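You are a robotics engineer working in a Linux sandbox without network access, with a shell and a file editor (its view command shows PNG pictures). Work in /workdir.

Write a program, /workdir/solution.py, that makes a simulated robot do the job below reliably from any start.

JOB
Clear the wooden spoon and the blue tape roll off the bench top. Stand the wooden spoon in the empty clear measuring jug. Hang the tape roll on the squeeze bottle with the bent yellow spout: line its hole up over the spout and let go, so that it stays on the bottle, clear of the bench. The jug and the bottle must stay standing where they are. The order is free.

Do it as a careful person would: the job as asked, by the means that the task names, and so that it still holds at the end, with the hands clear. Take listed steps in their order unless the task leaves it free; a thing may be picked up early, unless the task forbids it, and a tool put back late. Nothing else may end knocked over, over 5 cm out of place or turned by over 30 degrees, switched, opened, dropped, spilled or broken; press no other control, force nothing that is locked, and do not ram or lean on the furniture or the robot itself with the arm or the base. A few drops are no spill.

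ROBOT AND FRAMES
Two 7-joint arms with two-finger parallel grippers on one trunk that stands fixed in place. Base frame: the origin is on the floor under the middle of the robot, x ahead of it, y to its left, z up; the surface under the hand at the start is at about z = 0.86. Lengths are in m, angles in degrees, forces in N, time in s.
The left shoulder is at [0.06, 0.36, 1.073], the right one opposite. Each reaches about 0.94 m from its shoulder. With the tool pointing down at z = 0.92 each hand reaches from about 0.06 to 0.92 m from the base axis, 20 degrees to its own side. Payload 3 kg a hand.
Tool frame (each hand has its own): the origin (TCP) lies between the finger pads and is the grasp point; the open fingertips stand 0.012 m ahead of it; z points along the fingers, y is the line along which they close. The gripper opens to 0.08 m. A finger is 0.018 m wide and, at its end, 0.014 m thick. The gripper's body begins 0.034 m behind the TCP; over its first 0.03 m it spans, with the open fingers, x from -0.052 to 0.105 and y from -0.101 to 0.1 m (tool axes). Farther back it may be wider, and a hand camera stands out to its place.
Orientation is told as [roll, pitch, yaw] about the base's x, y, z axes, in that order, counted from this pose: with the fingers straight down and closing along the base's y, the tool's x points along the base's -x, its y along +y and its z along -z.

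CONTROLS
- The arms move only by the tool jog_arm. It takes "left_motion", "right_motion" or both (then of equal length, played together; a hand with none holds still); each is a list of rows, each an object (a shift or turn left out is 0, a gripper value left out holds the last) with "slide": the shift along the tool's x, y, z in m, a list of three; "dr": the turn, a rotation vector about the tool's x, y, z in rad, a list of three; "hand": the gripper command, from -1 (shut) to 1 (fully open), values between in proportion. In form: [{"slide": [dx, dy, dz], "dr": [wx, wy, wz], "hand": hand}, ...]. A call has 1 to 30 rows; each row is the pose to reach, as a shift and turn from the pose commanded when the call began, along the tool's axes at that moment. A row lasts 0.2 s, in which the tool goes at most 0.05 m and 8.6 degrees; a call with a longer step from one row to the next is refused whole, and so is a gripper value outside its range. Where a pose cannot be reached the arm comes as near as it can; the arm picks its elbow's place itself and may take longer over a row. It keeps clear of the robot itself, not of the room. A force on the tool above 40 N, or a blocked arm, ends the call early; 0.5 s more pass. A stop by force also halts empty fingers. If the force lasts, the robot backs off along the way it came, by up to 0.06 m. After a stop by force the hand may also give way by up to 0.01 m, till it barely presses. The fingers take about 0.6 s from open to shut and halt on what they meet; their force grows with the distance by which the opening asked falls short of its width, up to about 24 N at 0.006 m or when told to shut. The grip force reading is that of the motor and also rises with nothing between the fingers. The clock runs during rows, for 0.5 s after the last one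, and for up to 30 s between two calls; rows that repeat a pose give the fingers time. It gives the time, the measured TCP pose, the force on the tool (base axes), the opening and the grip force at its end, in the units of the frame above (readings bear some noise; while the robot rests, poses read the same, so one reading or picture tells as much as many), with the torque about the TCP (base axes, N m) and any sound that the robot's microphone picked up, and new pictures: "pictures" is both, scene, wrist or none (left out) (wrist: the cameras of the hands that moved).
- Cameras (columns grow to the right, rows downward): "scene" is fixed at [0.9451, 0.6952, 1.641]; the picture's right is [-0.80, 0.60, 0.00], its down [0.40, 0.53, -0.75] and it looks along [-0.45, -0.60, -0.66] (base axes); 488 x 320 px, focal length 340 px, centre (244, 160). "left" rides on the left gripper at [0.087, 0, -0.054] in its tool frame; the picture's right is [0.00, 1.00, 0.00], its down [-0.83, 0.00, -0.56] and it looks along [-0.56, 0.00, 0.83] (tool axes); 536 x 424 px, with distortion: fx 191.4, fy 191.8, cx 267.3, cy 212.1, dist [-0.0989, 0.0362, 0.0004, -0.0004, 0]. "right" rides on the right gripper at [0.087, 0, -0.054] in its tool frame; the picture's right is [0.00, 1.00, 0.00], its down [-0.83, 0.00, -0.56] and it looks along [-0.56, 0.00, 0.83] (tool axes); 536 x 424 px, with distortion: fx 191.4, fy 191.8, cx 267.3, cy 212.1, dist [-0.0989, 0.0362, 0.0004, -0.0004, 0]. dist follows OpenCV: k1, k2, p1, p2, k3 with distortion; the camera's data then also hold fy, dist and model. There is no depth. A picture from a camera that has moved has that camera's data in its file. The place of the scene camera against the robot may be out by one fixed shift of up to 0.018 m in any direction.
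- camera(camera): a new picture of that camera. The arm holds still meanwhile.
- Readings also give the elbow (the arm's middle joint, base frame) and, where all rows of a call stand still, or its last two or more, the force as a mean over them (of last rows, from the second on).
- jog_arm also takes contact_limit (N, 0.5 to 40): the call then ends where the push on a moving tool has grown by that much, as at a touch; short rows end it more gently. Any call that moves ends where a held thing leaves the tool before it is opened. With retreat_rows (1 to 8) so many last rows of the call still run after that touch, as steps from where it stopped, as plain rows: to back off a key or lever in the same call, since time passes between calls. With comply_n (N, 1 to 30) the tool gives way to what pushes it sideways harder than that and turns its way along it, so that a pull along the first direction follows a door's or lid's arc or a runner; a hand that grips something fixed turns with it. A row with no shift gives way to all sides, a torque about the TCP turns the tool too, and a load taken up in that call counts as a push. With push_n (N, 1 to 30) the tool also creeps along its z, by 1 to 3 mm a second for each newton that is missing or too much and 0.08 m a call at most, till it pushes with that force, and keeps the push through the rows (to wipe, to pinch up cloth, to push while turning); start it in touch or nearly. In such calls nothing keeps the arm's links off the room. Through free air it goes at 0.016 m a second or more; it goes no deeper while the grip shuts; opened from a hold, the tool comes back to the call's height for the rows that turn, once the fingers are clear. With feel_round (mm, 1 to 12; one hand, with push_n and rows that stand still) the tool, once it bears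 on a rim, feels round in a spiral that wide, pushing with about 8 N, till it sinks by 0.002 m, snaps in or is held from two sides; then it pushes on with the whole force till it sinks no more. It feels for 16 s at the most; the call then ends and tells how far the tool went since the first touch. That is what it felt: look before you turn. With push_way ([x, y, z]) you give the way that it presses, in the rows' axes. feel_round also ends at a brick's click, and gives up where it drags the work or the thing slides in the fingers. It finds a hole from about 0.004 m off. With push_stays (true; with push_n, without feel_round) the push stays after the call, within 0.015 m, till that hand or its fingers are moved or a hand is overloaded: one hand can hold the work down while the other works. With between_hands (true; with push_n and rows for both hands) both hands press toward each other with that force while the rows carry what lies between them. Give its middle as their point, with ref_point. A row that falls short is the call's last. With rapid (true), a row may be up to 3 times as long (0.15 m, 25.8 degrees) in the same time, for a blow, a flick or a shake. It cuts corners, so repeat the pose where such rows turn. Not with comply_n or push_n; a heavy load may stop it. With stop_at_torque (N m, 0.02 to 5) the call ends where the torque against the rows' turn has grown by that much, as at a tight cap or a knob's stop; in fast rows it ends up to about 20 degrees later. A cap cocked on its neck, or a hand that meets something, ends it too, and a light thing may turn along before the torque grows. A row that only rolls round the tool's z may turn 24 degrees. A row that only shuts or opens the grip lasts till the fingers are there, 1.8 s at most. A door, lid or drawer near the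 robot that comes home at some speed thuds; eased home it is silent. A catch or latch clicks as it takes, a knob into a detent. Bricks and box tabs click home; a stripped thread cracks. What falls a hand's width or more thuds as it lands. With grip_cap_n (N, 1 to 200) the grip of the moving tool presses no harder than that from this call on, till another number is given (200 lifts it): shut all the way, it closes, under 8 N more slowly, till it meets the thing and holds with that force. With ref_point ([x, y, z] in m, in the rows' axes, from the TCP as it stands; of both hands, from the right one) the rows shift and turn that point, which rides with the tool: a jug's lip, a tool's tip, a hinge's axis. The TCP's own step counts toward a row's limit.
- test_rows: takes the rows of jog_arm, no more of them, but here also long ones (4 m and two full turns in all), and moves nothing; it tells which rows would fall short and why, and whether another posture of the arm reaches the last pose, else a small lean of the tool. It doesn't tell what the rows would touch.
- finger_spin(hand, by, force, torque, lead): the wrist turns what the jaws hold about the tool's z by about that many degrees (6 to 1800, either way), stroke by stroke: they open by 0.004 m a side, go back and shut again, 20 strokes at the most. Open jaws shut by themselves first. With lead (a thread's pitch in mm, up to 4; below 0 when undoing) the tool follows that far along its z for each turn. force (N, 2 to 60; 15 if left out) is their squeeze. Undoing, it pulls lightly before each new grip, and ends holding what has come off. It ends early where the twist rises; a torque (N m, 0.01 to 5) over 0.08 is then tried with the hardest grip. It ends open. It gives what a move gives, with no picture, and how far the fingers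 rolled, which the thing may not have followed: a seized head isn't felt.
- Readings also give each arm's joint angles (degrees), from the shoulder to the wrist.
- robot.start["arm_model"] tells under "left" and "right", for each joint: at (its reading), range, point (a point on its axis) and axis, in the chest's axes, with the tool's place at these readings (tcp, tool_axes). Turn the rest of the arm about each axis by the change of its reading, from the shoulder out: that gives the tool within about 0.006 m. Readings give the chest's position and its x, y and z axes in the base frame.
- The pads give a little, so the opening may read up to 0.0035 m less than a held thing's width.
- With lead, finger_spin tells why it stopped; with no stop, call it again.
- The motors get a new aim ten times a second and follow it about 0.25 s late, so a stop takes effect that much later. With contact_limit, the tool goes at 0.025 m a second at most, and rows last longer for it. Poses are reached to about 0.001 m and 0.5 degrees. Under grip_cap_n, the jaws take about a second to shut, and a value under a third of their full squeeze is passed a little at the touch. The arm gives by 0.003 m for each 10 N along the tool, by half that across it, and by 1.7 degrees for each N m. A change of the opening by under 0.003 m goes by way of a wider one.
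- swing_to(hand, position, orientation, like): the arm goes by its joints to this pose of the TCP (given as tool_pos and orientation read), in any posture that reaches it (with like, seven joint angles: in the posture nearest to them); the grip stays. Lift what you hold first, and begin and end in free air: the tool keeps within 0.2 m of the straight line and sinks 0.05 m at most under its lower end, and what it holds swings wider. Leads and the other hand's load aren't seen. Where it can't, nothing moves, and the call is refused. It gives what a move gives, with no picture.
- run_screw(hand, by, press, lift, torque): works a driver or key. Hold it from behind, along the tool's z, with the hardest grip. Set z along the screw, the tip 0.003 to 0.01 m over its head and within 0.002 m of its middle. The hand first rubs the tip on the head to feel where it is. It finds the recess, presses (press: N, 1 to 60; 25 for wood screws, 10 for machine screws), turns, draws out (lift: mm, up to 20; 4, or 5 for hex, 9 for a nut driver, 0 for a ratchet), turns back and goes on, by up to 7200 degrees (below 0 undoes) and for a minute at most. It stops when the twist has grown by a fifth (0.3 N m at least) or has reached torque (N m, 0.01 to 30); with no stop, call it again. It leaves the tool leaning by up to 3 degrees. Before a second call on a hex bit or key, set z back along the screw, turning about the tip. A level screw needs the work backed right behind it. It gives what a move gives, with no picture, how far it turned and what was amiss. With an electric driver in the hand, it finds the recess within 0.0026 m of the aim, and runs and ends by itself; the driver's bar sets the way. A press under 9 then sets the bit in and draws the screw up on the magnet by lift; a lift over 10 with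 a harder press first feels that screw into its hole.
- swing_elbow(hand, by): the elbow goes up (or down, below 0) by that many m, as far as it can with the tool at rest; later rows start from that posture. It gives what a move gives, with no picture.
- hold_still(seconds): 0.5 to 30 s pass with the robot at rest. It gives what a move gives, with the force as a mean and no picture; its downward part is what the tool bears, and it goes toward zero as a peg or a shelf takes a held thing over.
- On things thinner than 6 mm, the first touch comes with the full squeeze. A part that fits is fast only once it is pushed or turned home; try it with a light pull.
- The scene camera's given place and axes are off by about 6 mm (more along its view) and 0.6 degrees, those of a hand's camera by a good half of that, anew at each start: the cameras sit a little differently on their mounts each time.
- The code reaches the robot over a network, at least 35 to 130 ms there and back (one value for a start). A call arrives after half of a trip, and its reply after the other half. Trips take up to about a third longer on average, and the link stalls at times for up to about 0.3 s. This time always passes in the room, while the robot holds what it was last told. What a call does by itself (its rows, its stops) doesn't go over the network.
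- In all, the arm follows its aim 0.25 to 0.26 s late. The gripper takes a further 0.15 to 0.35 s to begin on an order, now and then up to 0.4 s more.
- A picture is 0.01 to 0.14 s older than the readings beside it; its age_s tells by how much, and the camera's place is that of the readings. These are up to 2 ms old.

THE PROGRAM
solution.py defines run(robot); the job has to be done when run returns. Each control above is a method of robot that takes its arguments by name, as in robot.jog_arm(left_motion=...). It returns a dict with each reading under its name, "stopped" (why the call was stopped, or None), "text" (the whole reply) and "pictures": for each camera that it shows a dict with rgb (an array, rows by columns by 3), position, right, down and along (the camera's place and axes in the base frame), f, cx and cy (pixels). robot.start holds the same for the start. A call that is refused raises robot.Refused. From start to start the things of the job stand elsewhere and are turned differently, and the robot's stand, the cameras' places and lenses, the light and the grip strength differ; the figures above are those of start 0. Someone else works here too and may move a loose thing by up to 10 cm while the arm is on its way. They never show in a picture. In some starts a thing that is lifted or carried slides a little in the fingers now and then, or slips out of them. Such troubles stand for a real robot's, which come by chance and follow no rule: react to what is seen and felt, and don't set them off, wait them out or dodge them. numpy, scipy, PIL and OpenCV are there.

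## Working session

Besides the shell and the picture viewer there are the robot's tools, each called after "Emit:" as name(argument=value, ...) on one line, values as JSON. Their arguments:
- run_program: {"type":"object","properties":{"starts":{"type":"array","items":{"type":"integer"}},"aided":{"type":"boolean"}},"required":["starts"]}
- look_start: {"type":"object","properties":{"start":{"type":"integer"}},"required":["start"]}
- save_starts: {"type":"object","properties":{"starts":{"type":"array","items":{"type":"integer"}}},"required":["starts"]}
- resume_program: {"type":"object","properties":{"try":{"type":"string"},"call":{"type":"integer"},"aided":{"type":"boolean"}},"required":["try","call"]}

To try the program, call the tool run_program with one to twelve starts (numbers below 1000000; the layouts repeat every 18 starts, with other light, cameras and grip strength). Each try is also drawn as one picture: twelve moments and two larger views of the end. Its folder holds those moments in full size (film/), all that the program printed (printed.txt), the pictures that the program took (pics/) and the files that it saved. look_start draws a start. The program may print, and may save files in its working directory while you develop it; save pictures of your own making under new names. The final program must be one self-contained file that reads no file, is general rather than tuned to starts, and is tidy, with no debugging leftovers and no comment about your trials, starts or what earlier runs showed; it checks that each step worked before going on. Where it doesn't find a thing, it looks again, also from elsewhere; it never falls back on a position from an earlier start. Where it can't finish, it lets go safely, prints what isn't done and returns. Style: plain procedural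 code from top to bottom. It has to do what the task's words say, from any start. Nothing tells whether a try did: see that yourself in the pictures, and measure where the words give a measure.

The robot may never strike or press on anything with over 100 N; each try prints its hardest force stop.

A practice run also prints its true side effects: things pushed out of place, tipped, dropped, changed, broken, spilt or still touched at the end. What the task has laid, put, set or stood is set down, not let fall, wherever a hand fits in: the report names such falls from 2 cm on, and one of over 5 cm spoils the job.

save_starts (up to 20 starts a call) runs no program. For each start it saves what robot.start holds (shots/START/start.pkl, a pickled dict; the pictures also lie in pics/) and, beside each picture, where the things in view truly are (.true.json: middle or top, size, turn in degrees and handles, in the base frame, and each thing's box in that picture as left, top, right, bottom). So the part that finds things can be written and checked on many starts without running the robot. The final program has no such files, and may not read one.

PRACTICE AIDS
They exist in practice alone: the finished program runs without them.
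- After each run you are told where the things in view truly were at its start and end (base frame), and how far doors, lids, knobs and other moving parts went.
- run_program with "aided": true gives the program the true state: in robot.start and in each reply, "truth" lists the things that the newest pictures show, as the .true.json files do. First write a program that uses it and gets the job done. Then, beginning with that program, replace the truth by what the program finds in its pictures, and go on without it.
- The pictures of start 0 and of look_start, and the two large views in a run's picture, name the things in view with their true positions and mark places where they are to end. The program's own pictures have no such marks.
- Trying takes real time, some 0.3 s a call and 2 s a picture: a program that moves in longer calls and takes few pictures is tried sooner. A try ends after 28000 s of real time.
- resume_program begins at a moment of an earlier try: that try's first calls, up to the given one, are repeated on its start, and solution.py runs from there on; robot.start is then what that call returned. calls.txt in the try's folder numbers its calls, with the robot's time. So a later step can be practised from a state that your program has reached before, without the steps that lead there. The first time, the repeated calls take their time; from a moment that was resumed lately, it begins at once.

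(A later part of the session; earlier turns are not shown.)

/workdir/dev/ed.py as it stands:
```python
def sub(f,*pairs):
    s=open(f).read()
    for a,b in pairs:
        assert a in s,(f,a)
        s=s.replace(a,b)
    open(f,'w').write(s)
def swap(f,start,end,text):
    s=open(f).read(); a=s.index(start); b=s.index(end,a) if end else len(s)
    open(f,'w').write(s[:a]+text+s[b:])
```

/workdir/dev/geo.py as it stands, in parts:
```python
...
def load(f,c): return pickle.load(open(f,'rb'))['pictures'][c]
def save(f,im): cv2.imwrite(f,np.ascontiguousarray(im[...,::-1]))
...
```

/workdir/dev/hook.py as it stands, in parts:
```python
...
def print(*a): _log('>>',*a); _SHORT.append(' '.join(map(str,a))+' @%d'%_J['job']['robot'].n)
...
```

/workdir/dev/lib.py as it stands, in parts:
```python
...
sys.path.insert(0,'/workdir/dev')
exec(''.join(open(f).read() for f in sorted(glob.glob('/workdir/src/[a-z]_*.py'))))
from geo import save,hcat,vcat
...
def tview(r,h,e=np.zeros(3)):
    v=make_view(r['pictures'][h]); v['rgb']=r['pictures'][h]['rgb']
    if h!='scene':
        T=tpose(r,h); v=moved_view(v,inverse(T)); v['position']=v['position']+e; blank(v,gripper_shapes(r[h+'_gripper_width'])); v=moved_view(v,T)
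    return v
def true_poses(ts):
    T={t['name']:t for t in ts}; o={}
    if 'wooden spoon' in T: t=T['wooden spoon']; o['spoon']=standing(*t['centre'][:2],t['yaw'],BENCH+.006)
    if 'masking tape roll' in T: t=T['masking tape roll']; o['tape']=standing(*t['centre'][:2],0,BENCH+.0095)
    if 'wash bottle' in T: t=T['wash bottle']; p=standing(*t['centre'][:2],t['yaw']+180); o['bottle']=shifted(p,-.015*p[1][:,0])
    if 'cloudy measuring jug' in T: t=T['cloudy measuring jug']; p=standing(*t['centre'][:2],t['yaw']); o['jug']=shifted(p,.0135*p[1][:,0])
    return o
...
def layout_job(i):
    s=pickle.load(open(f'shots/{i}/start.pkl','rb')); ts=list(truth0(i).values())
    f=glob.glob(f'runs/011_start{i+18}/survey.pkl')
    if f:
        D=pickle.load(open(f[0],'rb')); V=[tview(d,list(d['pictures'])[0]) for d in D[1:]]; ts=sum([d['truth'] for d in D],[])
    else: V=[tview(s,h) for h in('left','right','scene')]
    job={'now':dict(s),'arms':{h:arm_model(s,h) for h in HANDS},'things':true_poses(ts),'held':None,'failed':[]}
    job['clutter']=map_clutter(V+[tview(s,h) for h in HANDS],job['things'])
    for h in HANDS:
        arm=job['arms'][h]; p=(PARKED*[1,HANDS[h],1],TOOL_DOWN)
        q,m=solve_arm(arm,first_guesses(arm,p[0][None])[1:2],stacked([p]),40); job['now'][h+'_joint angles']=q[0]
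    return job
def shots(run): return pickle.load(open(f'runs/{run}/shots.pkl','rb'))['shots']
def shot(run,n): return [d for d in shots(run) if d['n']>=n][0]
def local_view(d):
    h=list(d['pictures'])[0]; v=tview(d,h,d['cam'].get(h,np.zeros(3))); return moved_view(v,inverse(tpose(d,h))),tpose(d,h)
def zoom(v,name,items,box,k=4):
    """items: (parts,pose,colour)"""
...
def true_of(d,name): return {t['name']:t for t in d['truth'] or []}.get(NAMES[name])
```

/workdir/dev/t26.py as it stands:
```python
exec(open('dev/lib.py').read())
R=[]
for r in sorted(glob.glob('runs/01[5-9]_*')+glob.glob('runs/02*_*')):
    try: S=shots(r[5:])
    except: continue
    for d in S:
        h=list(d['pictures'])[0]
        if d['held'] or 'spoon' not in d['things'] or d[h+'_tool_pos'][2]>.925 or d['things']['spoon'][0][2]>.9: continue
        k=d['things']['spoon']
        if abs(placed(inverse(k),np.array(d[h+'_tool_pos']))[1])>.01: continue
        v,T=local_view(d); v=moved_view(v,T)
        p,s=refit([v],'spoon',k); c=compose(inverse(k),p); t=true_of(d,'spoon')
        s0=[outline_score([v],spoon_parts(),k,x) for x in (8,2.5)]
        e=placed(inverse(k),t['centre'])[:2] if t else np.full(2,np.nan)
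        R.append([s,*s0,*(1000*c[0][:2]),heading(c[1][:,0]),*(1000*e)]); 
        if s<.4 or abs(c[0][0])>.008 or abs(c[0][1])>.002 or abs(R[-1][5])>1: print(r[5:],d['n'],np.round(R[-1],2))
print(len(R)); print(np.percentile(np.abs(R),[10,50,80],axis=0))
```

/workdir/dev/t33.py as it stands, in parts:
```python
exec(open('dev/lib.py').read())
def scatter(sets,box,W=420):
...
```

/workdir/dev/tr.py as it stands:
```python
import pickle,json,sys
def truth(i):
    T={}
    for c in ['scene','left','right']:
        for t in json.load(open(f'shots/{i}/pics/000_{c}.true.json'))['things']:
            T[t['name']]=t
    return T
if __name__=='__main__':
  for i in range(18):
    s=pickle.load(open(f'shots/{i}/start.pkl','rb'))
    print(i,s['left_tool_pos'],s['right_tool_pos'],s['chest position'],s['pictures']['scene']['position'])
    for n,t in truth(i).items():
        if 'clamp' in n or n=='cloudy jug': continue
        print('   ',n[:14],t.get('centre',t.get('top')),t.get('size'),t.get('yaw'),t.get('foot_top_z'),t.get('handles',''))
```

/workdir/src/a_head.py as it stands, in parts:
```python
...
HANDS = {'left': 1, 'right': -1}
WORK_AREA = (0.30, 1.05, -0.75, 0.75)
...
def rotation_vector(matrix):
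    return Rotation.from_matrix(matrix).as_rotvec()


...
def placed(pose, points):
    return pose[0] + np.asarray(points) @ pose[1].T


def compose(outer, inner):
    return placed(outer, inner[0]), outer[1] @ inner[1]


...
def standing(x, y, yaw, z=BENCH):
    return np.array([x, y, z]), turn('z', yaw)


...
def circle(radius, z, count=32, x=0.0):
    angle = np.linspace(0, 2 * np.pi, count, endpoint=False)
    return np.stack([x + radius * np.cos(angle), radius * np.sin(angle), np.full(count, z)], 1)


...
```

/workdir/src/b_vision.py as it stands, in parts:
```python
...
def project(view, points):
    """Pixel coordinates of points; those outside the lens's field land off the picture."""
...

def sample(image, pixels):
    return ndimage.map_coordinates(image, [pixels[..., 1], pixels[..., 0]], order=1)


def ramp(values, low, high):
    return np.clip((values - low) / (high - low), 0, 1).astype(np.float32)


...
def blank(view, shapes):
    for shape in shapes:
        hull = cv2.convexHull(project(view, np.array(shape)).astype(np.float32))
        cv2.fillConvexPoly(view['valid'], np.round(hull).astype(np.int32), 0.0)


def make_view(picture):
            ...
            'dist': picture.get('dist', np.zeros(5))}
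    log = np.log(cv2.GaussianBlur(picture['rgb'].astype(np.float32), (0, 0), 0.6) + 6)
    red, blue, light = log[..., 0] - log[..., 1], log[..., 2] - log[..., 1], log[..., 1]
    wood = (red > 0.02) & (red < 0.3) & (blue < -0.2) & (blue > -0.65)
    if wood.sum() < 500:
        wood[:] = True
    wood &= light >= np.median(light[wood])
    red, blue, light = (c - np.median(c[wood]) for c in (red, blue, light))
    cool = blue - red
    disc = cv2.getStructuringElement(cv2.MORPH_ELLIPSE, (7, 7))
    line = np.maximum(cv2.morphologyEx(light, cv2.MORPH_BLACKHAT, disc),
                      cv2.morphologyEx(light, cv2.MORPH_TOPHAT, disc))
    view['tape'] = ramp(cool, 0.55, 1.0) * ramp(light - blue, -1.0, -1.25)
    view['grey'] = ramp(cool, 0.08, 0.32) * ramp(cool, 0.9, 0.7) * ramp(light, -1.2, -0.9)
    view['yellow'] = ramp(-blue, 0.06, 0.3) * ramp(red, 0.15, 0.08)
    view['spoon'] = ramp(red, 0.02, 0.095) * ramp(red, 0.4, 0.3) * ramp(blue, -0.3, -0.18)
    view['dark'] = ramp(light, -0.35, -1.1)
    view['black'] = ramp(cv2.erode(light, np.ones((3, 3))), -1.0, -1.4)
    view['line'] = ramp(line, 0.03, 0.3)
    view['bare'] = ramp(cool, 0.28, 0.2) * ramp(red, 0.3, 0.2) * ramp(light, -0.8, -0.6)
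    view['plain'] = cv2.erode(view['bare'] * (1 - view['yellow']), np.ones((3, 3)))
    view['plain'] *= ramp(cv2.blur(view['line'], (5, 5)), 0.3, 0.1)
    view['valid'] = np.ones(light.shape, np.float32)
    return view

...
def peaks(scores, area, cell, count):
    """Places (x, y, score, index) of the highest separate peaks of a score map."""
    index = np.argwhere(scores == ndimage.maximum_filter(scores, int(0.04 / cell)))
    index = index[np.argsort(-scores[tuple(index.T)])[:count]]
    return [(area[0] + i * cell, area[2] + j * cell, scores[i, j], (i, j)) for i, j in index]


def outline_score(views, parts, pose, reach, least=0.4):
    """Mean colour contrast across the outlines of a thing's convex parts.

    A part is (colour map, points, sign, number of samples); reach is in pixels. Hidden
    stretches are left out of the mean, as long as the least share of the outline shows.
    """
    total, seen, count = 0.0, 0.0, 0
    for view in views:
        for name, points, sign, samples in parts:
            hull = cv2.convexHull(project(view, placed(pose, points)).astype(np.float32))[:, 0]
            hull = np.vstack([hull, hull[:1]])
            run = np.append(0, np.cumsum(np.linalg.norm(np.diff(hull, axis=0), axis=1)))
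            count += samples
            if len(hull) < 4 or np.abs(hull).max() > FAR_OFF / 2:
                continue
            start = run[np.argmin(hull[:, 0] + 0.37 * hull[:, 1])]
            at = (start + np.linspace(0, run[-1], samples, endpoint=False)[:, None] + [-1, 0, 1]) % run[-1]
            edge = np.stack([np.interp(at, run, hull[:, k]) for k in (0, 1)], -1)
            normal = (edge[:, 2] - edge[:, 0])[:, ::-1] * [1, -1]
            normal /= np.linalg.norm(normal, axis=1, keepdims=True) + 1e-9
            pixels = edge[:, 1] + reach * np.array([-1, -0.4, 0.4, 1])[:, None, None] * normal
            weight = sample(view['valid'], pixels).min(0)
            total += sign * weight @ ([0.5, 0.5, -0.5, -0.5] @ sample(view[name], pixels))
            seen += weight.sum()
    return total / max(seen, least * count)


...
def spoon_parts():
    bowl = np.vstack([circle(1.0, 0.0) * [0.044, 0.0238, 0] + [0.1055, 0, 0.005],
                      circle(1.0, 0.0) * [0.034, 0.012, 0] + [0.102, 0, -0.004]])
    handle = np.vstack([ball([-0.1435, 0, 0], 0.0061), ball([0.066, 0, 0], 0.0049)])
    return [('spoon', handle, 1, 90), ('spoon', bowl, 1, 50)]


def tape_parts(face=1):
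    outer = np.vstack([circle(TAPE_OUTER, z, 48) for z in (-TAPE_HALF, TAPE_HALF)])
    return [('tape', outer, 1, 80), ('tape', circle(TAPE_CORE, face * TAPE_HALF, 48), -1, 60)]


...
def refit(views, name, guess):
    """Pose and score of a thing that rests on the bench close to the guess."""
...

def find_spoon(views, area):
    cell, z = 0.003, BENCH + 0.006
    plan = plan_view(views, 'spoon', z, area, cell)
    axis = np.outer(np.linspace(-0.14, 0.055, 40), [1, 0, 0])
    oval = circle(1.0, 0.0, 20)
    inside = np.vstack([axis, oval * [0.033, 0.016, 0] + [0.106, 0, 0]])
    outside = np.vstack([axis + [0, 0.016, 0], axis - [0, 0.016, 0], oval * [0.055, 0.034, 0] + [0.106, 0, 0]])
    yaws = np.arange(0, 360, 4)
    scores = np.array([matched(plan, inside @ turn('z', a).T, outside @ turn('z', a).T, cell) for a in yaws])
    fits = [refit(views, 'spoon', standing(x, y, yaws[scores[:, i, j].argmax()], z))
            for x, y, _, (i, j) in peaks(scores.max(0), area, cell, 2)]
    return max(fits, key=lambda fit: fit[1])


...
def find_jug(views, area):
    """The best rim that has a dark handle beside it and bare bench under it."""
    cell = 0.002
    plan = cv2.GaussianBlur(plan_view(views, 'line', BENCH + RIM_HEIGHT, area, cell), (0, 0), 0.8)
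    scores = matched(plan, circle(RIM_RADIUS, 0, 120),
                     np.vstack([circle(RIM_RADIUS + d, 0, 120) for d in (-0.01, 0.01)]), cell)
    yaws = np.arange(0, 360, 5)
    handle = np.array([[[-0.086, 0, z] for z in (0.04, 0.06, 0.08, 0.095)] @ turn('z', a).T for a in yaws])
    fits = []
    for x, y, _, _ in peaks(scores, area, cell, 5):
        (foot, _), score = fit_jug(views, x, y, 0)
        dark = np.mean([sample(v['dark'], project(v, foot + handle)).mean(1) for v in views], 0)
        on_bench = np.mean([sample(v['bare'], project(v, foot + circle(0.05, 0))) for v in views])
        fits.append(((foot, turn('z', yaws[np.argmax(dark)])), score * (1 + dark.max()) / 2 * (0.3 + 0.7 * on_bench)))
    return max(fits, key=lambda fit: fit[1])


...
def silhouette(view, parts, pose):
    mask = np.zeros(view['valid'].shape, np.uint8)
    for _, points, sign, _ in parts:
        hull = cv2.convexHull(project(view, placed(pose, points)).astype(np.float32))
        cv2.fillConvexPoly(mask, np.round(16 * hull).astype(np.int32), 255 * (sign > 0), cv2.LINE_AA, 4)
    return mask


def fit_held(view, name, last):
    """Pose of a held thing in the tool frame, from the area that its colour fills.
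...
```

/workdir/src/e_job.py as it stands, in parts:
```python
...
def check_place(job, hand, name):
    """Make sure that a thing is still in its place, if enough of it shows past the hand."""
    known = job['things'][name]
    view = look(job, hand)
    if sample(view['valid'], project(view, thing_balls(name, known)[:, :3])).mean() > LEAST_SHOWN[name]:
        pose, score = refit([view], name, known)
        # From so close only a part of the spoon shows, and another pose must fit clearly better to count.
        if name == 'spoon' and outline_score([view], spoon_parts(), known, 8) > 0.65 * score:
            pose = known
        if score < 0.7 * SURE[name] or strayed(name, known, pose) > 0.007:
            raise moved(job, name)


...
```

View /workdir/pics/t33.png

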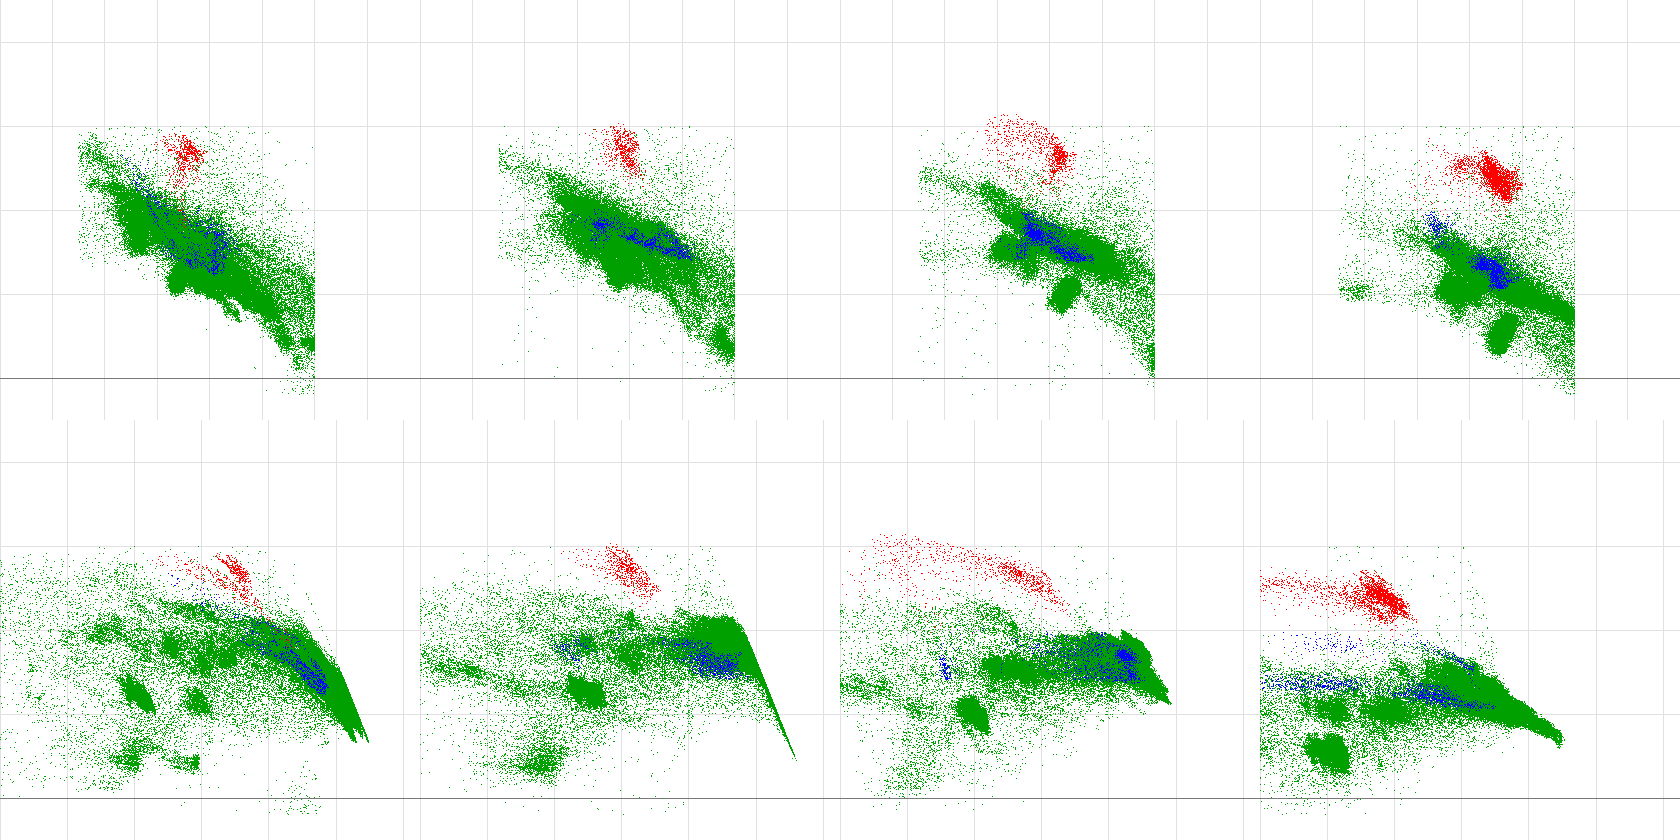

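```bash
cd /workdir && cat > /tmp/e1.py <<'E'
exec(open('dev/ed.py').read())
f='src/b_vision.py'
sub(f,("""def sample(image, pixels):""",'''def outline(view, points, samples, offsets=(0,)):
    """Pixels spread evenly round the outline of a convex body, each also moved along it by the offsets."""
    rays = points - view['position']
    rays /= np.linalg.norm(rays, axis=1, keepdims=True)
    middle = rays.mean(0)
    upright = view['axes'][:, 1] - middle * (view['axes'][:, 1] @ middle) / (middle @ middle)
    flat = rays @ np.stack([np.cross(upright, middle), upright], 1) / np.maximum(rays @ middle, 1e-3)[:, None]
    corners = cv2.convexHull(flat.astype(np.float32), returnPoints=False)[:, 0]
    loop = points[np.append(corners, corners[0])]
    run = np.append(0, np.cumsum(np.linalg.norm(np.diff(loop, axis=0), axis=1)))
    at = (run[corners.argmin()] + np.arange(samples)[:, None] * run[-1] / samples + offsets) % run[-1]
    return project(view, np.stack([np.interp(at, run, column) for column in loop.T], -1))


def paint(mask, view, points, value):
    """Fill the part of a picture that a convex body covers."""
    cv2.fillPoly(mask, [np.round(16 * outline(view, points, 240)).astype(np.int32)], value, cv2.LINE_AA, 4)


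def sample(image, pixels):'''),
("""        hull = cv2.convexHull(project(view, np.array(shape)).astype(np.float32))
        cv2.fillConvexPoly(view['valid'], np.round(hull).astype(np.int32), 0.0)
""","""        paint(view['valid'], view, np.array(shape), 0.0)
"""),
("""        hull = cv2.convexHull(project(view, placed(pose, points)).astype(np.float32))
        cv2.fillConvexPoly(mask, np.round(16 * hull).astype(np.int32), 255 * (sign > 0), cv2.LINE_AA, 4)
""","""        paint(mask, view, placed(pose, points), 255 * (sign > 0))
"""),
("""    view['spoon'] = ramp(red, 0.02, 0.095) * ramp(red, 0.4, 0.3) * ramp(blue, -0.3, -0.18)
""","""    view['spoon'] = ramp(hue, 0.02, 0.08) * ramp(red, 0.0, 0.05) * ramp(red, 0.45, 0.35)
"""),
("""    cool = blue - red
""","""    cool = blue - red
    # Grain, shade and glare change how strong the bench's colour is, but hardly its hue.
    hue = red + 0.35 * blue
    hue -= np.percentile(hue[wood], 70)
"""))
swap(f,"            hull = cv2.convexHull(project(view, placed(pose, points)).astype(np.float32))[:, 0]","            normal = (edge[:, 2]","""            edge = outline(view, placed(pose, points), samples, (-0.001, 0, 0.001))
""")
sub(f,("""            seen += weight.sum()
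    return total / max(seen, least * count)""","""            seen, count = seen + weight.sum(), count + samples
    return total / max(seen, least * count)"""))
E
python3 /tmp/e1.py && cat > dev/t34.py <<'E'
# spoon finder on saved starts: score at truth, best false score
import sys
src=sys.argv[1]
exec(open('dev/lib.py').read().replace('/workdir/src/','/workdir/%s/'%src))
def one(i):
    s=pickle.load(open(f'shots/{i}/start.pkl','rb')); P=true_poses(list(truth0(i).values()))
    if 'spoon' not in P: return None
    V=[tview(s,h) for h in HANDS]
    p,sc=refit(V,'spoon',P['spoon'])
    for v in V: blank(v,[placed(p,np.array([[x,y,z] for x in(-.17,.17) for y in(-.04,.04) for z in(0,.01)]))]) if 0 else None
    W=[]
    for v in V:
        m=cv2.dilate(silhouette(v,spoon_parts(),p),np.ones((9,9)))>0; W.append({**v,'spoon':v['spoon']*~m})
    q,fs=find_spoon(W,WORK_AREA)
    return i,sc,fs,*(1000*(p[0]-P['spoon'][0])[:2]),*q[0][:2]
import multiprocessing as mp,os
I=sorted(int(x) for x in os.listdir('shots'))
R=np.array([r for r in mp.Pool(2).map(one,I,4) if r]); np.save(f'/tmp/t34_{src}.npy',R)
print(src,len(R),'true',np.percentile(R[:,1],[0,5,25,50]),'false',np.percentile(R[:,2],[50,75,95,100]),'margin',np.percentile(R[:,1]-R[:,2],[0,5,25,50]))
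for r in R[np.argsort(R[:,1]-R[:,2])[:8]]: print(r)
E
time OMP_NUM_THREADS=1 python3 dev/t34.py src_bak_d; time OMP_NUM_THREADS=1 python3 dev/t34.py src
```

```text
src_bak_d 161 true [0.269 0.401 0.543 0.667] false [0.207 0.248 0.296 0.411] margin [0.047 0.153 0.33  0.446]
[2070.       0.317    0.27     2.012    3.052    0.833   -0.239]
[2051.       0.277    0.202   -5.282   -0.07     0.83    -0.251]
[2016.       0.483    0.381   -3.84     8.374    0.826   -0.222]
[2138.       0.269    0.161   -3.769   -3.99     0.691   -0.615]
[2123.       0.305    0.192   -8.448    1.675    0.834   -0.24 ]
[2121.       0.488    0.364    4.8      3.63     0.744   -0.614]
[2006.       0.358    0.219    5.202   -6.118    0.754   -0.256]
[2013.       0.308    0.161    6.179    5.987    0.795   -0.163]
src 161 true [0.295 0.418 0.609 0.732] false [0.127 0.162 0.265 0.396] margin [0.095 0.222 0.458 0.578]
[2126.       0.418    0.323    2.726    4.09     1.023    0.539]
[2138.       0.306    0.186   -4.182   -3.401    0.983    0.158]
[2018.       0.399    0.266    5.732   -1.103    1.042    0.569]
[2013.       0.295    0.151    7.787    4.405    1.046   -0.738]
[2054.       0.415    0.265   -0.326    1.38     0.941   -0.039]
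[2051.       0.297    0.122   -7.205   -7.578    0.94    -0.079]
[2006.       0.385    0.188    2.463   -5.786    0.962    0.03 ]
[2127.       0.391    0.169    4.164   -2.429    1.055   -0.728]
real	2m8.140s
user	3m40.790s
sys	0m10.741s

real	1m55.256s
user	3m36.842s
sys	0m8.718s
```

```bash
cd /workdir && cat > dev/t35.py <<'E'
exec(open('dev/lib.py').read())
ims=[]
for a in sys.argv[1:]:
    i,h=a.split(':'); s=pickle.load(open(f'shots/{i}/start.pkl','rb')); v=tview(s,{'l':'left','r':'right'}[h])
    ims.append(np.vstack([zoom(v,'rgb',[],(0,536,0,424),1),zoom(v,'spoon',[],(0,536,0,424),1)]))
save('pics/t23.png',np.hstack(ims))
E
OMP_NUM_THREADS=1 python3 dev/t35.py 1017:r 2126:l 2054:r; python3 -c "
import numpy as np
np.set_printoptions(precision=3,suppress=True,linewidth=170)
R=np.load('/tmp/t34_src.npy'); print(R[np.argsort(-R[:,2])[:10]]); print(R[R[:,0]==1017])"
```

```text
[[2136.       0.671    0.396    1.296   -0.809    0.747   -0.671]
 [2126.       0.418    0.323    2.726    4.09     1.023    0.539]
 [1017.       0.595    0.304    0.405    3.745    1.005    0.004]
 [2052.       0.767    0.279    4.853   -0.909    0.996    0.037]
 [2016.       0.722    0.278   -3.766    7.177    1.051    0.028]
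 [2072.       0.761    0.27     2.88     1.041    0.948    0.015]
 [2018.       0.399    0.266    5.732   -1.103    1.042    0.569]
 [2054.       0.415    0.265   -0.326    1.38     0.941   -0.039]
 [2000.       0.785    0.265    0.211   -0.909    1.026    0.541]
 [2036.       0.557    0.258   -2.89    -0.332    1.032    0.589]]
[[1017.       0.595    0.304    0.405    3.745    1.005    0.004]]
```

View /workdir/pics/t23.png

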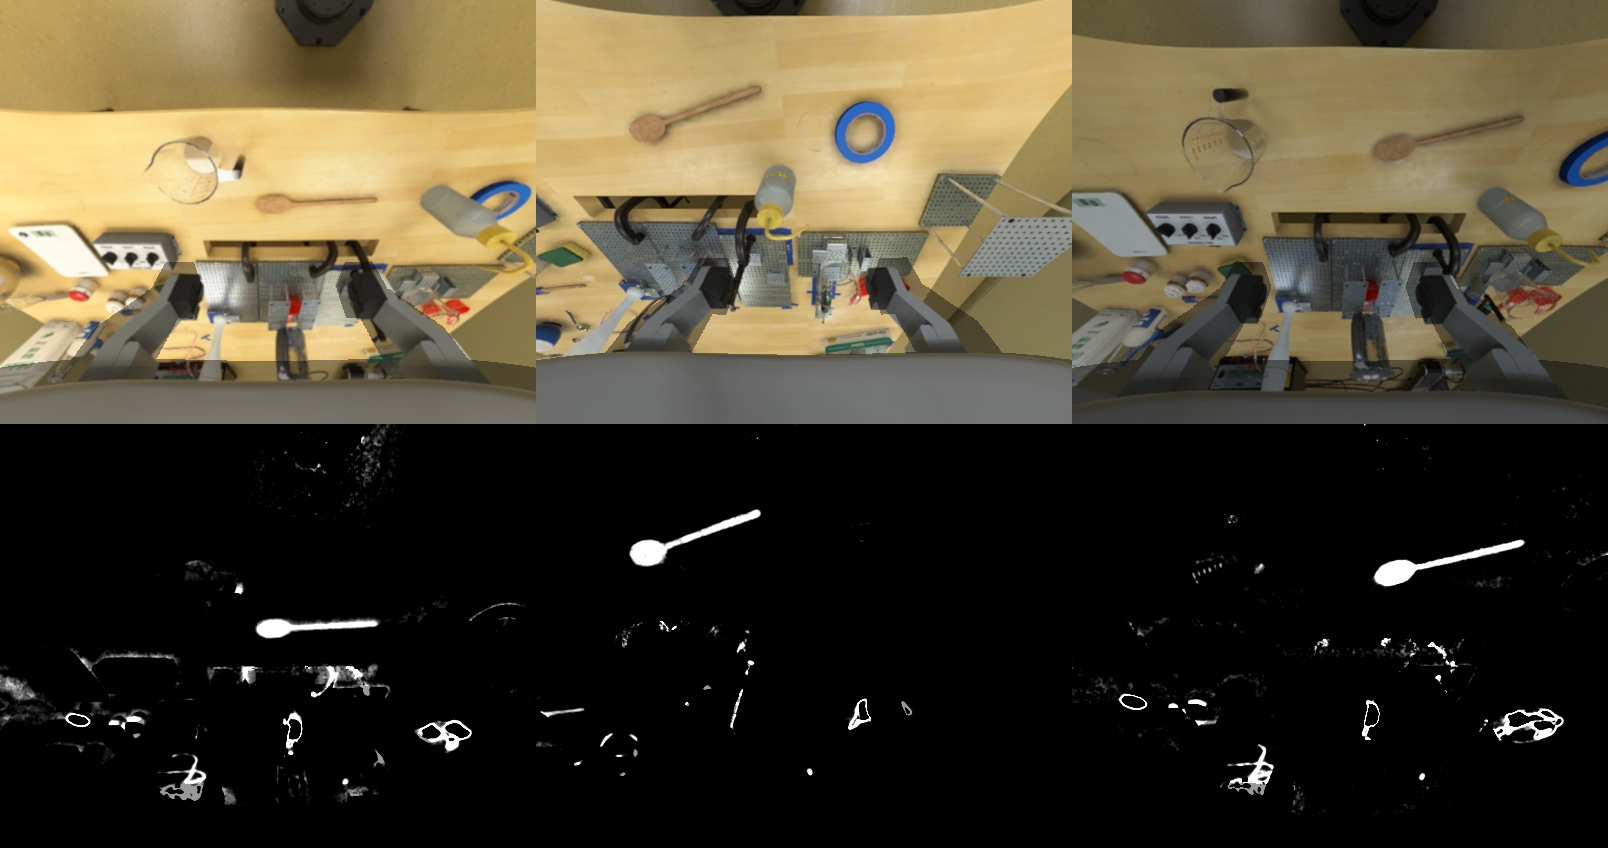

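```bash
cd /workdir && OMP_NUM_THREADS=1 python3 dev/t35.py 2136:r 2102:r 2028:r
```

```text
(no output)
```

View /workdir/pics/t23.png

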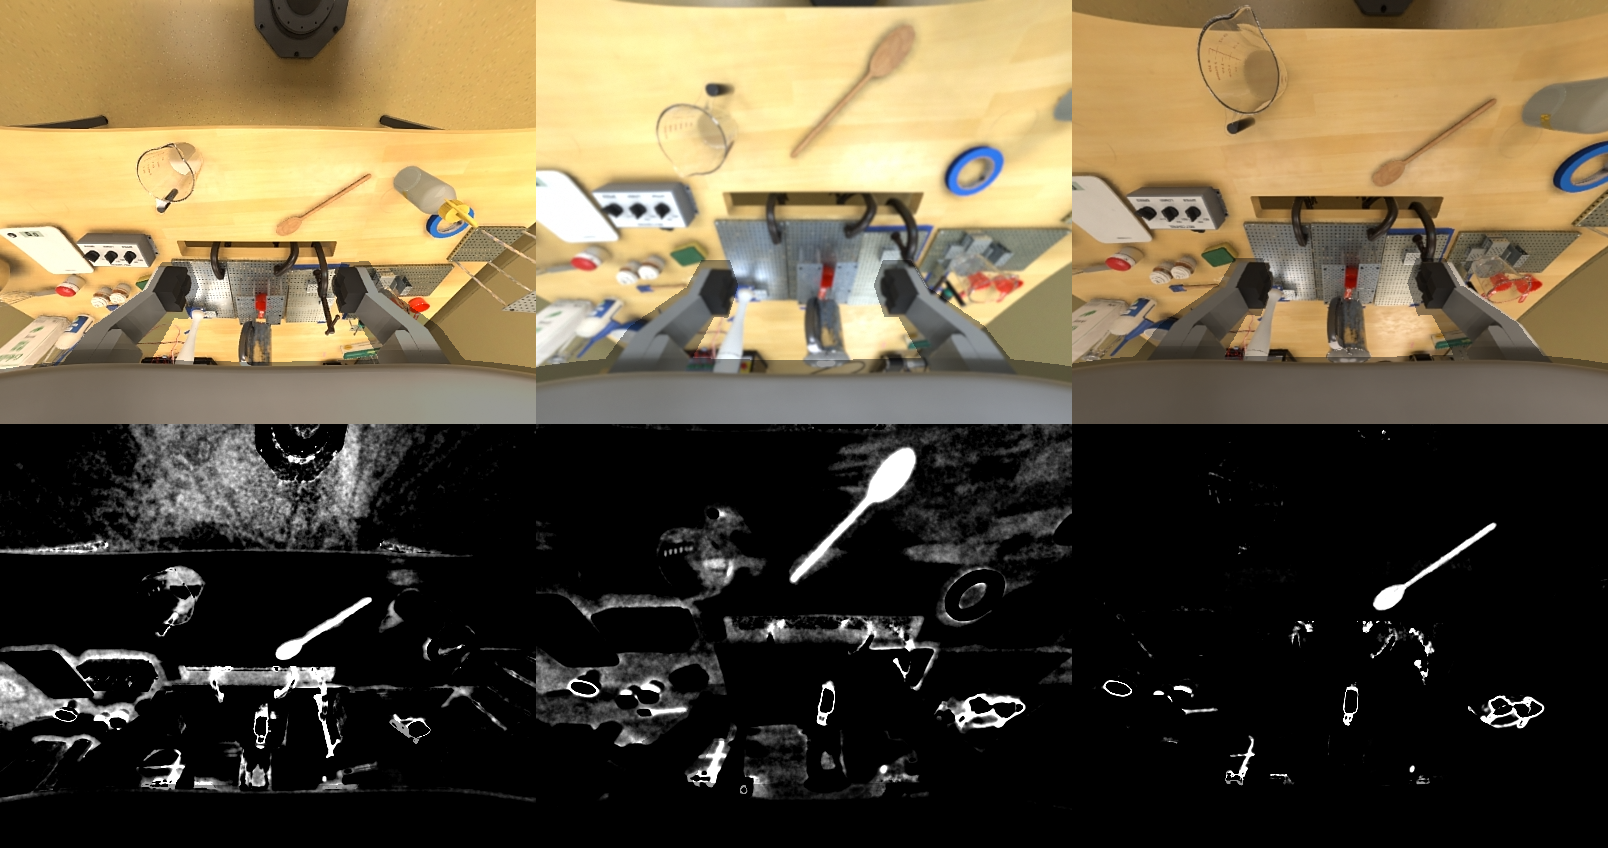

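```bash
cd /workdir && cat > dev/t36.py <<'E'
exec(open('dev/lib.py').read())
import os
R=[]
for i in sorted(int(x) for x in os.listdir('shots')):
    s=pickle.load(open(f'shots/{i}/start.pkl','rb')); P=true_poses(list(truth0(i).values()))
    if 'spoon' not in P: continue
    for h in HANDS:
        v=tview(s,h); p,sc=refit([v],'spoon',P['spoon'])
        if sc<.6: continue
        m=cv2.erode(silhouette(v,spoon_parts()[1:],p),np.ones((3,3)))>250
        if m.sum()<40: continue
        rgb=cv2.GaussianBlur(v['rgb'].astype(np.float32),(0,0),.6); log=np.log(rgb+6)
        red,blue,light=log[...,0]-log[...,1],log[...,2]-log[...,1],log[...,1]
        wood = (red > 0.02) & (red < 0.3) & (blue < -0.2) & (blue > -0.65); wood &= light >= np.median(light[wood])
        hue=red+.35*blue; ref=np.percentile(hue[wood],70)
        R.append([i,np.median(rgb[...,0][wood]),np.median(rgb[...,1][wood]),np.median(hue[m])-ref,np.median(red[m])-np.median(red[wood]),ref,np.median(hue[m])])
R=np.array(R); print(len(R))
for lo,hi in ((0,170),(170,190),(190,210),(210,225),(225,235),(235,245),(245,252),(252,256)):
    k=(R[:,1]>=lo)&(R[:,1]<hi)
    if k.any(): print(lo,k.sum(),'hue',np.percentile(R[k,3],[0,25,50,75,100]),'red',np.percentile(R[k,4],[0,50,100]),'ref',np.percentile(R[k,5],[0,50,100]))
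print(R[R[:,1]>245])
E
OMP_NUM_THREADS=1 python3 dev/t36.py
```

```text
315
0 11 hue [0.094 0.108 0.113 0.116 0.125] red [0.104 0.111 0.122] ref [-0.013  0.004  0.039]
170 56 hue [0.093 0.101 0.106 0.116 0.123] red [0.093 0.111 0.125] ref [-0.046  0.015  0.056]
190 105 hue [0.089 0.096 0.1   0.104 0.121] red [0.092 0.104 0.123] ref [-0.043  0.012  0.078]
210 68 hue [-0.03   0.095  0.097  0.101  0.115] red [0.055 0.103 0.12 ] ref [-0.08   0.021  0.079]
225 38 hue [0.091 0.096 0.099 0.103 0.108] red [0.09  0.104 0.118] ref [-0.024  0.024  0.077]
235 24 hue [0.094 0.098 0.101 0.106 0.115] red [0.097 0.108 0.133] ref [-0.012  0.017  0.047]
245 7 hue [0.096 0.097 0.1   0.103 0.113] red [0.103 0.104 0.126] ref [-0.014  0.025  0.069]
252 6 hue [0.107 0.108 0.109 0.109 0.11 ] red [0.11  0.123 0.131] ref [-0.011  0.028  0.08 ]
[[   5.     246.883  204.356    0.096    0.103    0.025    0.121]
 [2003.     248.044  208.691    0.097    0.104    0.014    0.112]
 [2006.     245.524  199.82     0.101    0.104    0.048    0.149]
 [2016.     253.751  209.519    0.107    0.123    0.042    0.148]
 [2016.     254.171  197.292    0.11     0.124    0.08     0.19 ]
 [2023.     246.004  210.425    0.113    0.126   -0.014    0.099]
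 [2023.     253.669  219.024    0.108    0.123   -0.006    0.102]
 [2025.     254.189  217.367    0.107    0.11     0.015    0.122]
 [2028.     254.329  224.582    0.109    0.131   -0.011    0.098]
 [2042.     253.628  204.713    0.11     0.117    0.051    0.16 ]
 [2049.     246.519  199.421    0.097    0.113    0.051    0.148]
 [2073.     248.853  198.365    0.1      0.103    0.069    0.168]
 [2136.     251.417  212.916    0.106    0.123    0.005    0.111]]
```

```bash
cd /workdir && cat > /tmp/e1.py <<'E'
exec(open('dev/ed.py').read())
f='src/b_vision.py'
sub(f,("ramp(hue, 0.02, 0.08)","ramp(hue, 0.03, 0.085)"),
('''def find_spoon(views, area):
''','''def find_spoon(views, area):
    """The best outline of a spoon that has bare bench round it."""
'''),
("""    fits = [refit(views, 'spoon', standing(x, y, yaws[scores[:, i, j].argmax()], z))
            for x, y, _, (i, j) in peaks(scores.max(0), area, cell, 2)]
    return max(fits, key=lambda fit: fit[1])
""","""    fits = []
    for x, y, _, (i, j) in peaks(scores.max(0), area, cell, 2):
        pose, score = refit(views, 'spoon', standing(x, y, yaws[scores[:, i, j].argmax()], z))
        fits.append((pose, score * min(bare_share(views, placed(pose, outside)) + 0.2, 1)))
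    return max(fits, key=lambda fit: fit[1])
"""),
("""def find_spoon(views""",'''def bare_share(views, points):
    """The share of some places on the bench that shows bare, as far as they can be seen."""
    seen, bare = np.array([[sample(view[name], project(view, points)) for view in views] for name in ('valid', 'bare')])
    return np.vdot(seen, bare) / (seen.sum() + 1)


def find_spoon(views'''),
("""        on_bench = np.mean([sample(v['bare'], project(v, foot + circle(0.05, 0))) for v in views])
""","""        on_bench = bare_share(views, foot + circle(0.05, 0))
"""))
E
python3 /tmp/e1.py; OMP_NUM_THREADS=1 python3 dev/t34.py src; OMP_NUM_THREADS=1 python3 dev/t26.py; cat dev/t24.py dev/t22.py
```

```text
src 161 true [0.3   0.401 0.595 0.717] false [0.054 0.084 0.19  0.307] margin [0.145 0.316 0.516 0.642]
[2126.       0.401    0.257    2.737    3.995    1.024    0.541]
[2018.       0.387    0.204    5.818   -1.254    1.044    0.574]
[2013.       0.303    0.11     7.759    4.488    1.046   -0.738]
[2138.       0.3      0.062   -4.427   -3.437    0.983    0.158]
[2051.       0.305    0.036   -6.926   -7.783    0.942   -0.085]
[2127.       0.387    0.117    4.452   -2.54     1.059   -0.695]
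[2123.       0.313    0.04    -6.455    1.449    0.947   -0.016]
[2090.       0.49     0.19     1.172    2.711    1.027    0.541]
015_start2 48 [  0.     0.     0.     0.     0.     0.   -56.69 -53.18]
016_start13 19 [  0.     0.    -0.     1.43   3.3   -2.12  -9.52 -68.45]
016_start16 20 [  0.    -0.04  -0.   -30.2    6.34  15.29  25.46 -48.21]
016_start7 19 [  0.06  -0.14  -0.06 -42.1   70.3  -34.35  78.68 -13.05]
017_start16 20 [  0.    -0.01   0.    -1.8    4.47   4.24  30.7  -83.17]
018_start17 19 [  0.    -0.     0.    -1.7    5.59   1.06  13.96 -72.1 ]
018_start37 22 [  0.    -0.34  -0.1    5.49  19.67  -1.89  47.73 -14.07]
018_start41 21 [  0.    -0.02  -0.    -1.67   6.67   5.33 -77.24 -37.39]
020_start118 20 [  0.    -0.05  -0.   -10.     5.     4.    78.91 -39.25]
020_start120 42 [  0.04  -0.02  -0.   -14.     1.9    1.72 -55.73  19.66]
020_start121 19 [  0.    -0.04  -0.01  10.   -10.    -4.    22.77  49.55]
020_start125 19 [ 0.    0.    0.    0.    0.   -0.   -7.39 66.03]
021_start125 19 [  0.     0.     0.     0.     0.    -0.   -15.4   82.48]
021_start133 19 [  0.     0.     0.    -1.     4.82  -2.26  26.52 -47.64]
021_start141 20 [ 0.69  0.42  0.18 55.92  1.94  0.02 57.15  1.7 ]
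022_start200 20 [ 0.05 -0.06 -0.03 -1.13  2.76  2.06   nan   nan]
022_start200 45 [ 0.64  0.87  0.54 10.78  0.37 -0.2    nan   nan]
022_start201 20 [  0.23  -0.11  -0.04 -39.48   0.82  16.37    nan    nan]
023_start207 20 [ 0.    0.    0.    5.76 -1.27 -3.86   nan   nan]
023_start209 20 [ 0.  0.  0.  0.  0.  0. nan nan]
023_start210 20 [   0.58    0.18   -0.01 -100.29    2.03    0.03     nan     nan]
023_start212 19 [  0.66  -0.13  -0.06 -53.99 -10.15  -0.02    nan    nan]
023_start215 19 [ 0.  0.  0.  0.  0.  0. nan nan]
023_start216 19 [ 0.   -0.06 -0.04 -1.67  6.67  5.33   nan   nan]
025_start1019 20 [  0.05  -0.12  -0.02   4.17   6.02   1.25 -60.09 -12.11]
96
[[0.    0.013 0.002 0.084 0.032 0.014   nan   nan]
 [0.644 0.889 0.596 0.716 0.286 0.092   nan   nan]
 [0.692 0.92  0.656 2.097 0.955 0.3     nan   nan]]
import glob,re,numpy as np
S={'spoon':[],'tape':[]}; G=[]; Z=[]
for r in sorted(glob.glob('runs/01[5-9]_*')+glob.glob('runs/02*_*')):
    try: L=open(r+'/log.txt').read().splitlines(); A=open(r+'/all.txt').read().splitlines()
    except: continue
    for l in L:
        m=re.match(r'\s+held (\w+) s([-\d.]+)',l)
        if m: S[m[1]].append((float(m[2]),r[5:]))
        if l.startswith('STOP') and 'passed its limit' in l: print(r,l[:110])
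    prev=None
    for l in A:
        m=re.match(r'(\d+) t\S+ (\w) (\d+) (\[.*?\]) (\[.*?\]) F(\[.*?\]) w(\S+) g(\S+)',l)
        n,w,g=int(m[1]),float(m[7]),float(m[8]); p=eval(m[4]); o=eval(m[5]); F=eval(m[6])
        if .006<w<.03: G.append((g,w,r[5:],n))
        if m[3]=='2' and w<.03 and p[2]<.89 and prev:
            tilt=np.degrees(np.arccos(np.cos(np.radians(o[0]))*np.cos(np.radians(o[1]))))
            Z.append((round(1000*(p[2]-.86-.012*np.cos(np.radians(tilt))-.009*np.sin(np.radians(tilt))),1),round(tilt),w,prev[2],F[2],r[5:],n))
        prev=F
for k in S: print(k,len(S[k]),sorted(S[k])[:12])
print(sorted(G)[:25])
for kind in (0,1):
    z=sorted(x for x in Z if (x[2]>.016)==kind); print(len(z),np.percentile([x[0] for x in z],[0,10,50,90,100])); print(*z[:8],sep='\n')
from lib import *
def one(run):
    D=pickle.load(open(f'runs/{run}/shots.pkl','rb'))['shots']; out=[]
    k=0
    while k+4<=len(D):
        G=D[k:k+4]
        if all(d['held'] is None and min(d[h+'_gripper_width'] for h in HANDS)>0.075 for d in G):
            k+=4; cam=D[-1]['cam']; V=[tview(d,list(d['pictures'])[0],cam[list(d['pictures'])[0]]) for d in G]
            T={t['name']:t for d in G for t in d['truth']}; jug=D[-1]['things']['jug']; bottle=D[-1]['things']['bottle']
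            t0=time.time(); p,s=find_standing_spoon(V,jug); t=T['wooden spoon']['centre']
            out.append('%s%.2f'%('S' if t[2]>.9 else 'l',s)+('(%d)'%(1000*np.linalg.norm(p[0]-t)) if t[2]>.9 else ''))
            p,s=find_hanging_tape(V,bottle); t=T['masking tape roll']['centre']
            out[-1]+=' %s%.2f'%('H' if t[2]>.9 else 'l',s)+('(%d)'%(1000*np.linalg.norm(p[0]-t)) if t[2]>.9 else '')
        else: k+=1
    return run+' '+' | '.join(out)
import multiprocessing as mp
print('\n'.join(mp.Pool(2).map(one,[r[5:] for r in sorted(glob.glob('runs/01[78]*'))],1)))
```

```bash
cd /workdir && cat > /tmp/e1.py <<'E'
exec(open('dev/ed.py').read())
sub('src/e_job.py',("""        # From so close only a part of the spoon shows, and another pose must fit clearly better to count.
        if name == 'spoon' and outline_score([view], spoon_parts(), known, 8) > 0.65 * score:
            pose = known
""",""))
E
python3 /tmp/e1.py; cat runs/025_start1019/log.txt | cut -c1-170 | head -50; cat > dev/t37.py <<'E'
exec(open('dev/lib.py').read())
run=sys.argv[1]; ims=[]
for n in map(int,sys.argv[2:]):
    d=shot(run,n); v,T=local_view(d); H=d['held']; t0=time.time()
    p,s=fit_held(v,H['name'],H['pose']); t=true_of(d,H['name'])
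    print(d['n'],'s%.2f'%s,np.degrees(rotation_vector(p[1]@H['pose'][1].T)),'%.2fs'%(time.time()-t0),t and 1000*(placed(compose(T,p),[0,0,.002])-t['centre']))
    m=silhouette(v,spoon_parts() if H['name']=='spoon' else tape_parts(),p)
    c=cv2.findContours((m>127).astype(np.uint8),cv2.RETR_LIST,cv2.CHAIN_APPROX_NONE)[0]
    ims.append(np.vstack([cv2.drawContours(zoom(v,k,[],(0,536,0,424),1),c,-1,(255,0,0),1) for k in ('rgb',H['name'])]))
save('pics/t23.png',np.hstack(ims))
E
OMP_NUM_THREADS=1 python3 - <<'E'
exec(open('dev/lib.py').read())
print([(d['n'],d['held'] and d['held']['name']) for d in shots('025_start1019')])
E
```

```text
  locate jug [ 0.557 -0.236  0.86 ] 0.3
  locate bottle [0.728 0.234 0.86 ] 0.49
  locate spoon [0.562 0.123 0.866] 0.56
  locate tape [0.555 0.434 0.869] 0.89
plan spoon right style 6 path 0 [  31.   45.   20.   69.  -15.   77. -178.] t 31.0
  refit 18 spoon s0.41 [2.  3.7] -0.8 err [1 3 0]
  refit 18 spoon s0.41 [ 9.1 10.6] 0.9 err [0 2 0]
  refit 18 spoon s0.39 [4.1 6.9] 0.4 err [58 67  0]
  locate spoon [0.563 0.126 0.866] 0.41
  refit 20 spoon s0.03 [8.8 0.3] 2.1 err [-22 -53   0]
>> Setback: the spoon has been moved
  locate jug [ 0.557 -0.236  0.86 ] 0.31
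  locate bottle [0.728 0.233 0.86 ] 0.48
  locate spoon [0.591 0.178 0.866] 0.59
  locate tape [0.555 0.434 0.869] 0.88
plan spoon left style 6 path 0 [   5.   13.   11.  118.    6.   53. -119.] t 90.1
  refit 38 spoon s0.57 [4.  4.1] -0.1 err [2 3 0]
  refit 40 spoon s0.56 [1.8 2. ] 0.0 err [3 5 0]
  held spoon s0.87 [-21.3  -0.6  12.9] turn [-0.  -0.3 -0.1] w 0.0107 err [3 4 0]
place 21 [  26.   35.   30.   83.  -28.   16. -168.]
STOP 45 116.6 stopped in row 9 (left hand): the held thing left the tool; the commanded pose is now the measured one
>> Setback: the spoon is not in the fingers
  locate jug [ 0.557 -0.236  0.86 ] 0.31
  locate bottle [0.728 0.233 0.86 ] 0.48
  locate spoon [0.559 0.232 0.866] 0.59 0.09
  locate tape [0.555 0.434 0.869] 0.89
plan spoon left style 0 path 0 [  -2.    7.    9.  126.    8.   50. -118.] t 150.4
  refit 62 spoon s0.61 [1.7 2.6] 0.2 err [0 1 0]
  refit 64 spoon s0.48 [-0.3 -0.5] -0.1 err [0 0 0]
  held spoon s0.91 [-53.5  -0.3  17.1] turn [-0.   0.8 -0.2] w 0.0109 err [0 0 0]
place 21 [  29.   37.   29.   74.  -25.   23. -172.]
  held spoon s1.02 [-51.5   0.1  23.2] turn [-0.   5.4 -0.1] w 0.0106 err [-1  0  0]
  refit 71 jug s0.68 [1.7 1.6] 0.0 err [ 0 -2 -1]
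place 21 [  31.   38.   27.   69.  -20.   31. -176.]
  held spoon s0.98 [-51.    0.   24.8] turn [0.  1.4 0.1] w 0.0106 err [ 0 -1  1]
  held spoon s0.98 [-50.2   0.2  27.7] turn [0.  2.6 0.2] w 0.0106 err [-1  0  1]
  held spoon s0.98 [-50.1   0.2  27.4] turn [-0.1 -0.  -0.2] w 0.0106 err [0 0 1]
  locate jug [ 0.557 -0.236  0.86 ] 0.28
  locate bottle [0.728 0.234 0.86 ] 0.5
  locate spoon [ 0.589 -0.282  0.983] 0.22 0.71
  locate tape [0.555 0.434 0.869] 0.89
plan tape left style 2 path 13 [ -8.  10.  -6. 119.   1.  71.  -0.] t 233.2
  refit 97 tape s0.97 [ 0.8 -0.2] 0.0 err [-1  0  0]
  refit 99 tape s0.96 [0.3 0.1] 0.0 err [-1  0  0]
  held tape s1.01 [ -0.5 -48.2   8.7] turn [-0.2  0.5 -0.1] w 0.0236 err [-1  0  0]
place 0 [  2.  34.   5.  61.  -3.  85. -83.]
STOP 104 258.0 stopped in row 10 (left hand): the held thing left the tool; the commanded pose is now the measured one
>> Setback: the tape is not in the fingers
  locate jug [ 0.557 -0.236  0.86 ] 0.28
  locate bottle [0.728 0.233 0.86 ] 0.48
[(6, None), (8, None), (11, None), (13, None), (18, None), (20, None), (27, None), (29, None), (32, None), (34, None), (38, None), (40, None), (44, 'spoon'), (51, None), (53, None), (56, None), (58, None), (62, None), (64, None), (68, 'spoon'), (71, 'spoon'), (73, 'spoon'), (75, 'spoon'), (77, 'spoon'), (86, None), (88, None), (91, None), (93, None), (97, None), (99, None), (103, 'tape'), (110, None), (112, None), (115, None), (117, None), (122, None), (124, None), (133, None), (135, None), (138, None), (140, None), (144, None), (146, None), (150, 'tape'), (152, 'tape'), (154, 'tape'), (157, 'tape'), (159, 'tape'), (162, 'tape'), (164, 'tape'), (172, None), (174, None), (177, None), (179, None)]
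```

```bash
cd /workdir && ls runs/024_start1019; cat runs/024_start1019/printed.txt | head -20; sed -n 55,90p runs/024_start1019/calls.txt | cut -c1-200; OMP_NUM_THREADS=1 python3 dev/t37.py 025_start1019 44 71 77
```

```text
calls.txt
film.png
printed.txt
solution.py
Setback: the spoon does not show in the fingers
Setback: the spoon is not in the fingers
Impasse: the spoon is nowhere to be seen
Impasse: the spoon is nowhere to be seen
Not done: the spoon is not seen at the jug.
Done: the tape is at the bottle.
55 129.6 s jog_arm
56 129.7 s camera
57 132.6 s jog_arm
58 132.7 s camera
59 135.2 s jog_arm
60 140.9 s jog_arm
61 144.4 s jog_arm
62 145.6 s swing_to
63 145.7 s camera
64 149.6 s jog_arm
65 149.7 s camera
66 153.0 s jog_arm
67 154.4 s jog_arm
68 156.8 s jog_arm
69 156.9 s camera
70 162.3 s jog_arm
71 162.4 s camera
72 164.7 s jog_arm
73 164.8 s camera
74 169.6 s jog_arm
75 174.4 s jog_arm
76 174.5 s camera
77 178.8 s jog_arm
78 178.9 s camera
79 183.8 s jog_arm
80 188.6 s jog_arm
81 188.7 s camera
82 193.0 s jog_arm
83 193.1 s camera
84 194.6 s jog_arm
85 196.0 s jog_arm
86 198.6 s jog_arm
87 202.7 s jog_arm
88 204.3 s jog_arm
89 205.3 s jog_arm
90 209.8 s jog_arm
44 s0.95 [-0.008  0.747 -0.055] 0.29s [2.    2.596 0.372]
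71 s1.01 [-0.02   5.142 -0.101] 0.20s [-0.749  0.06   0.355]
77 s0.97 [-0.023 -0.156 -0.071] 0.24s [0.239 0.183 0.616]
```

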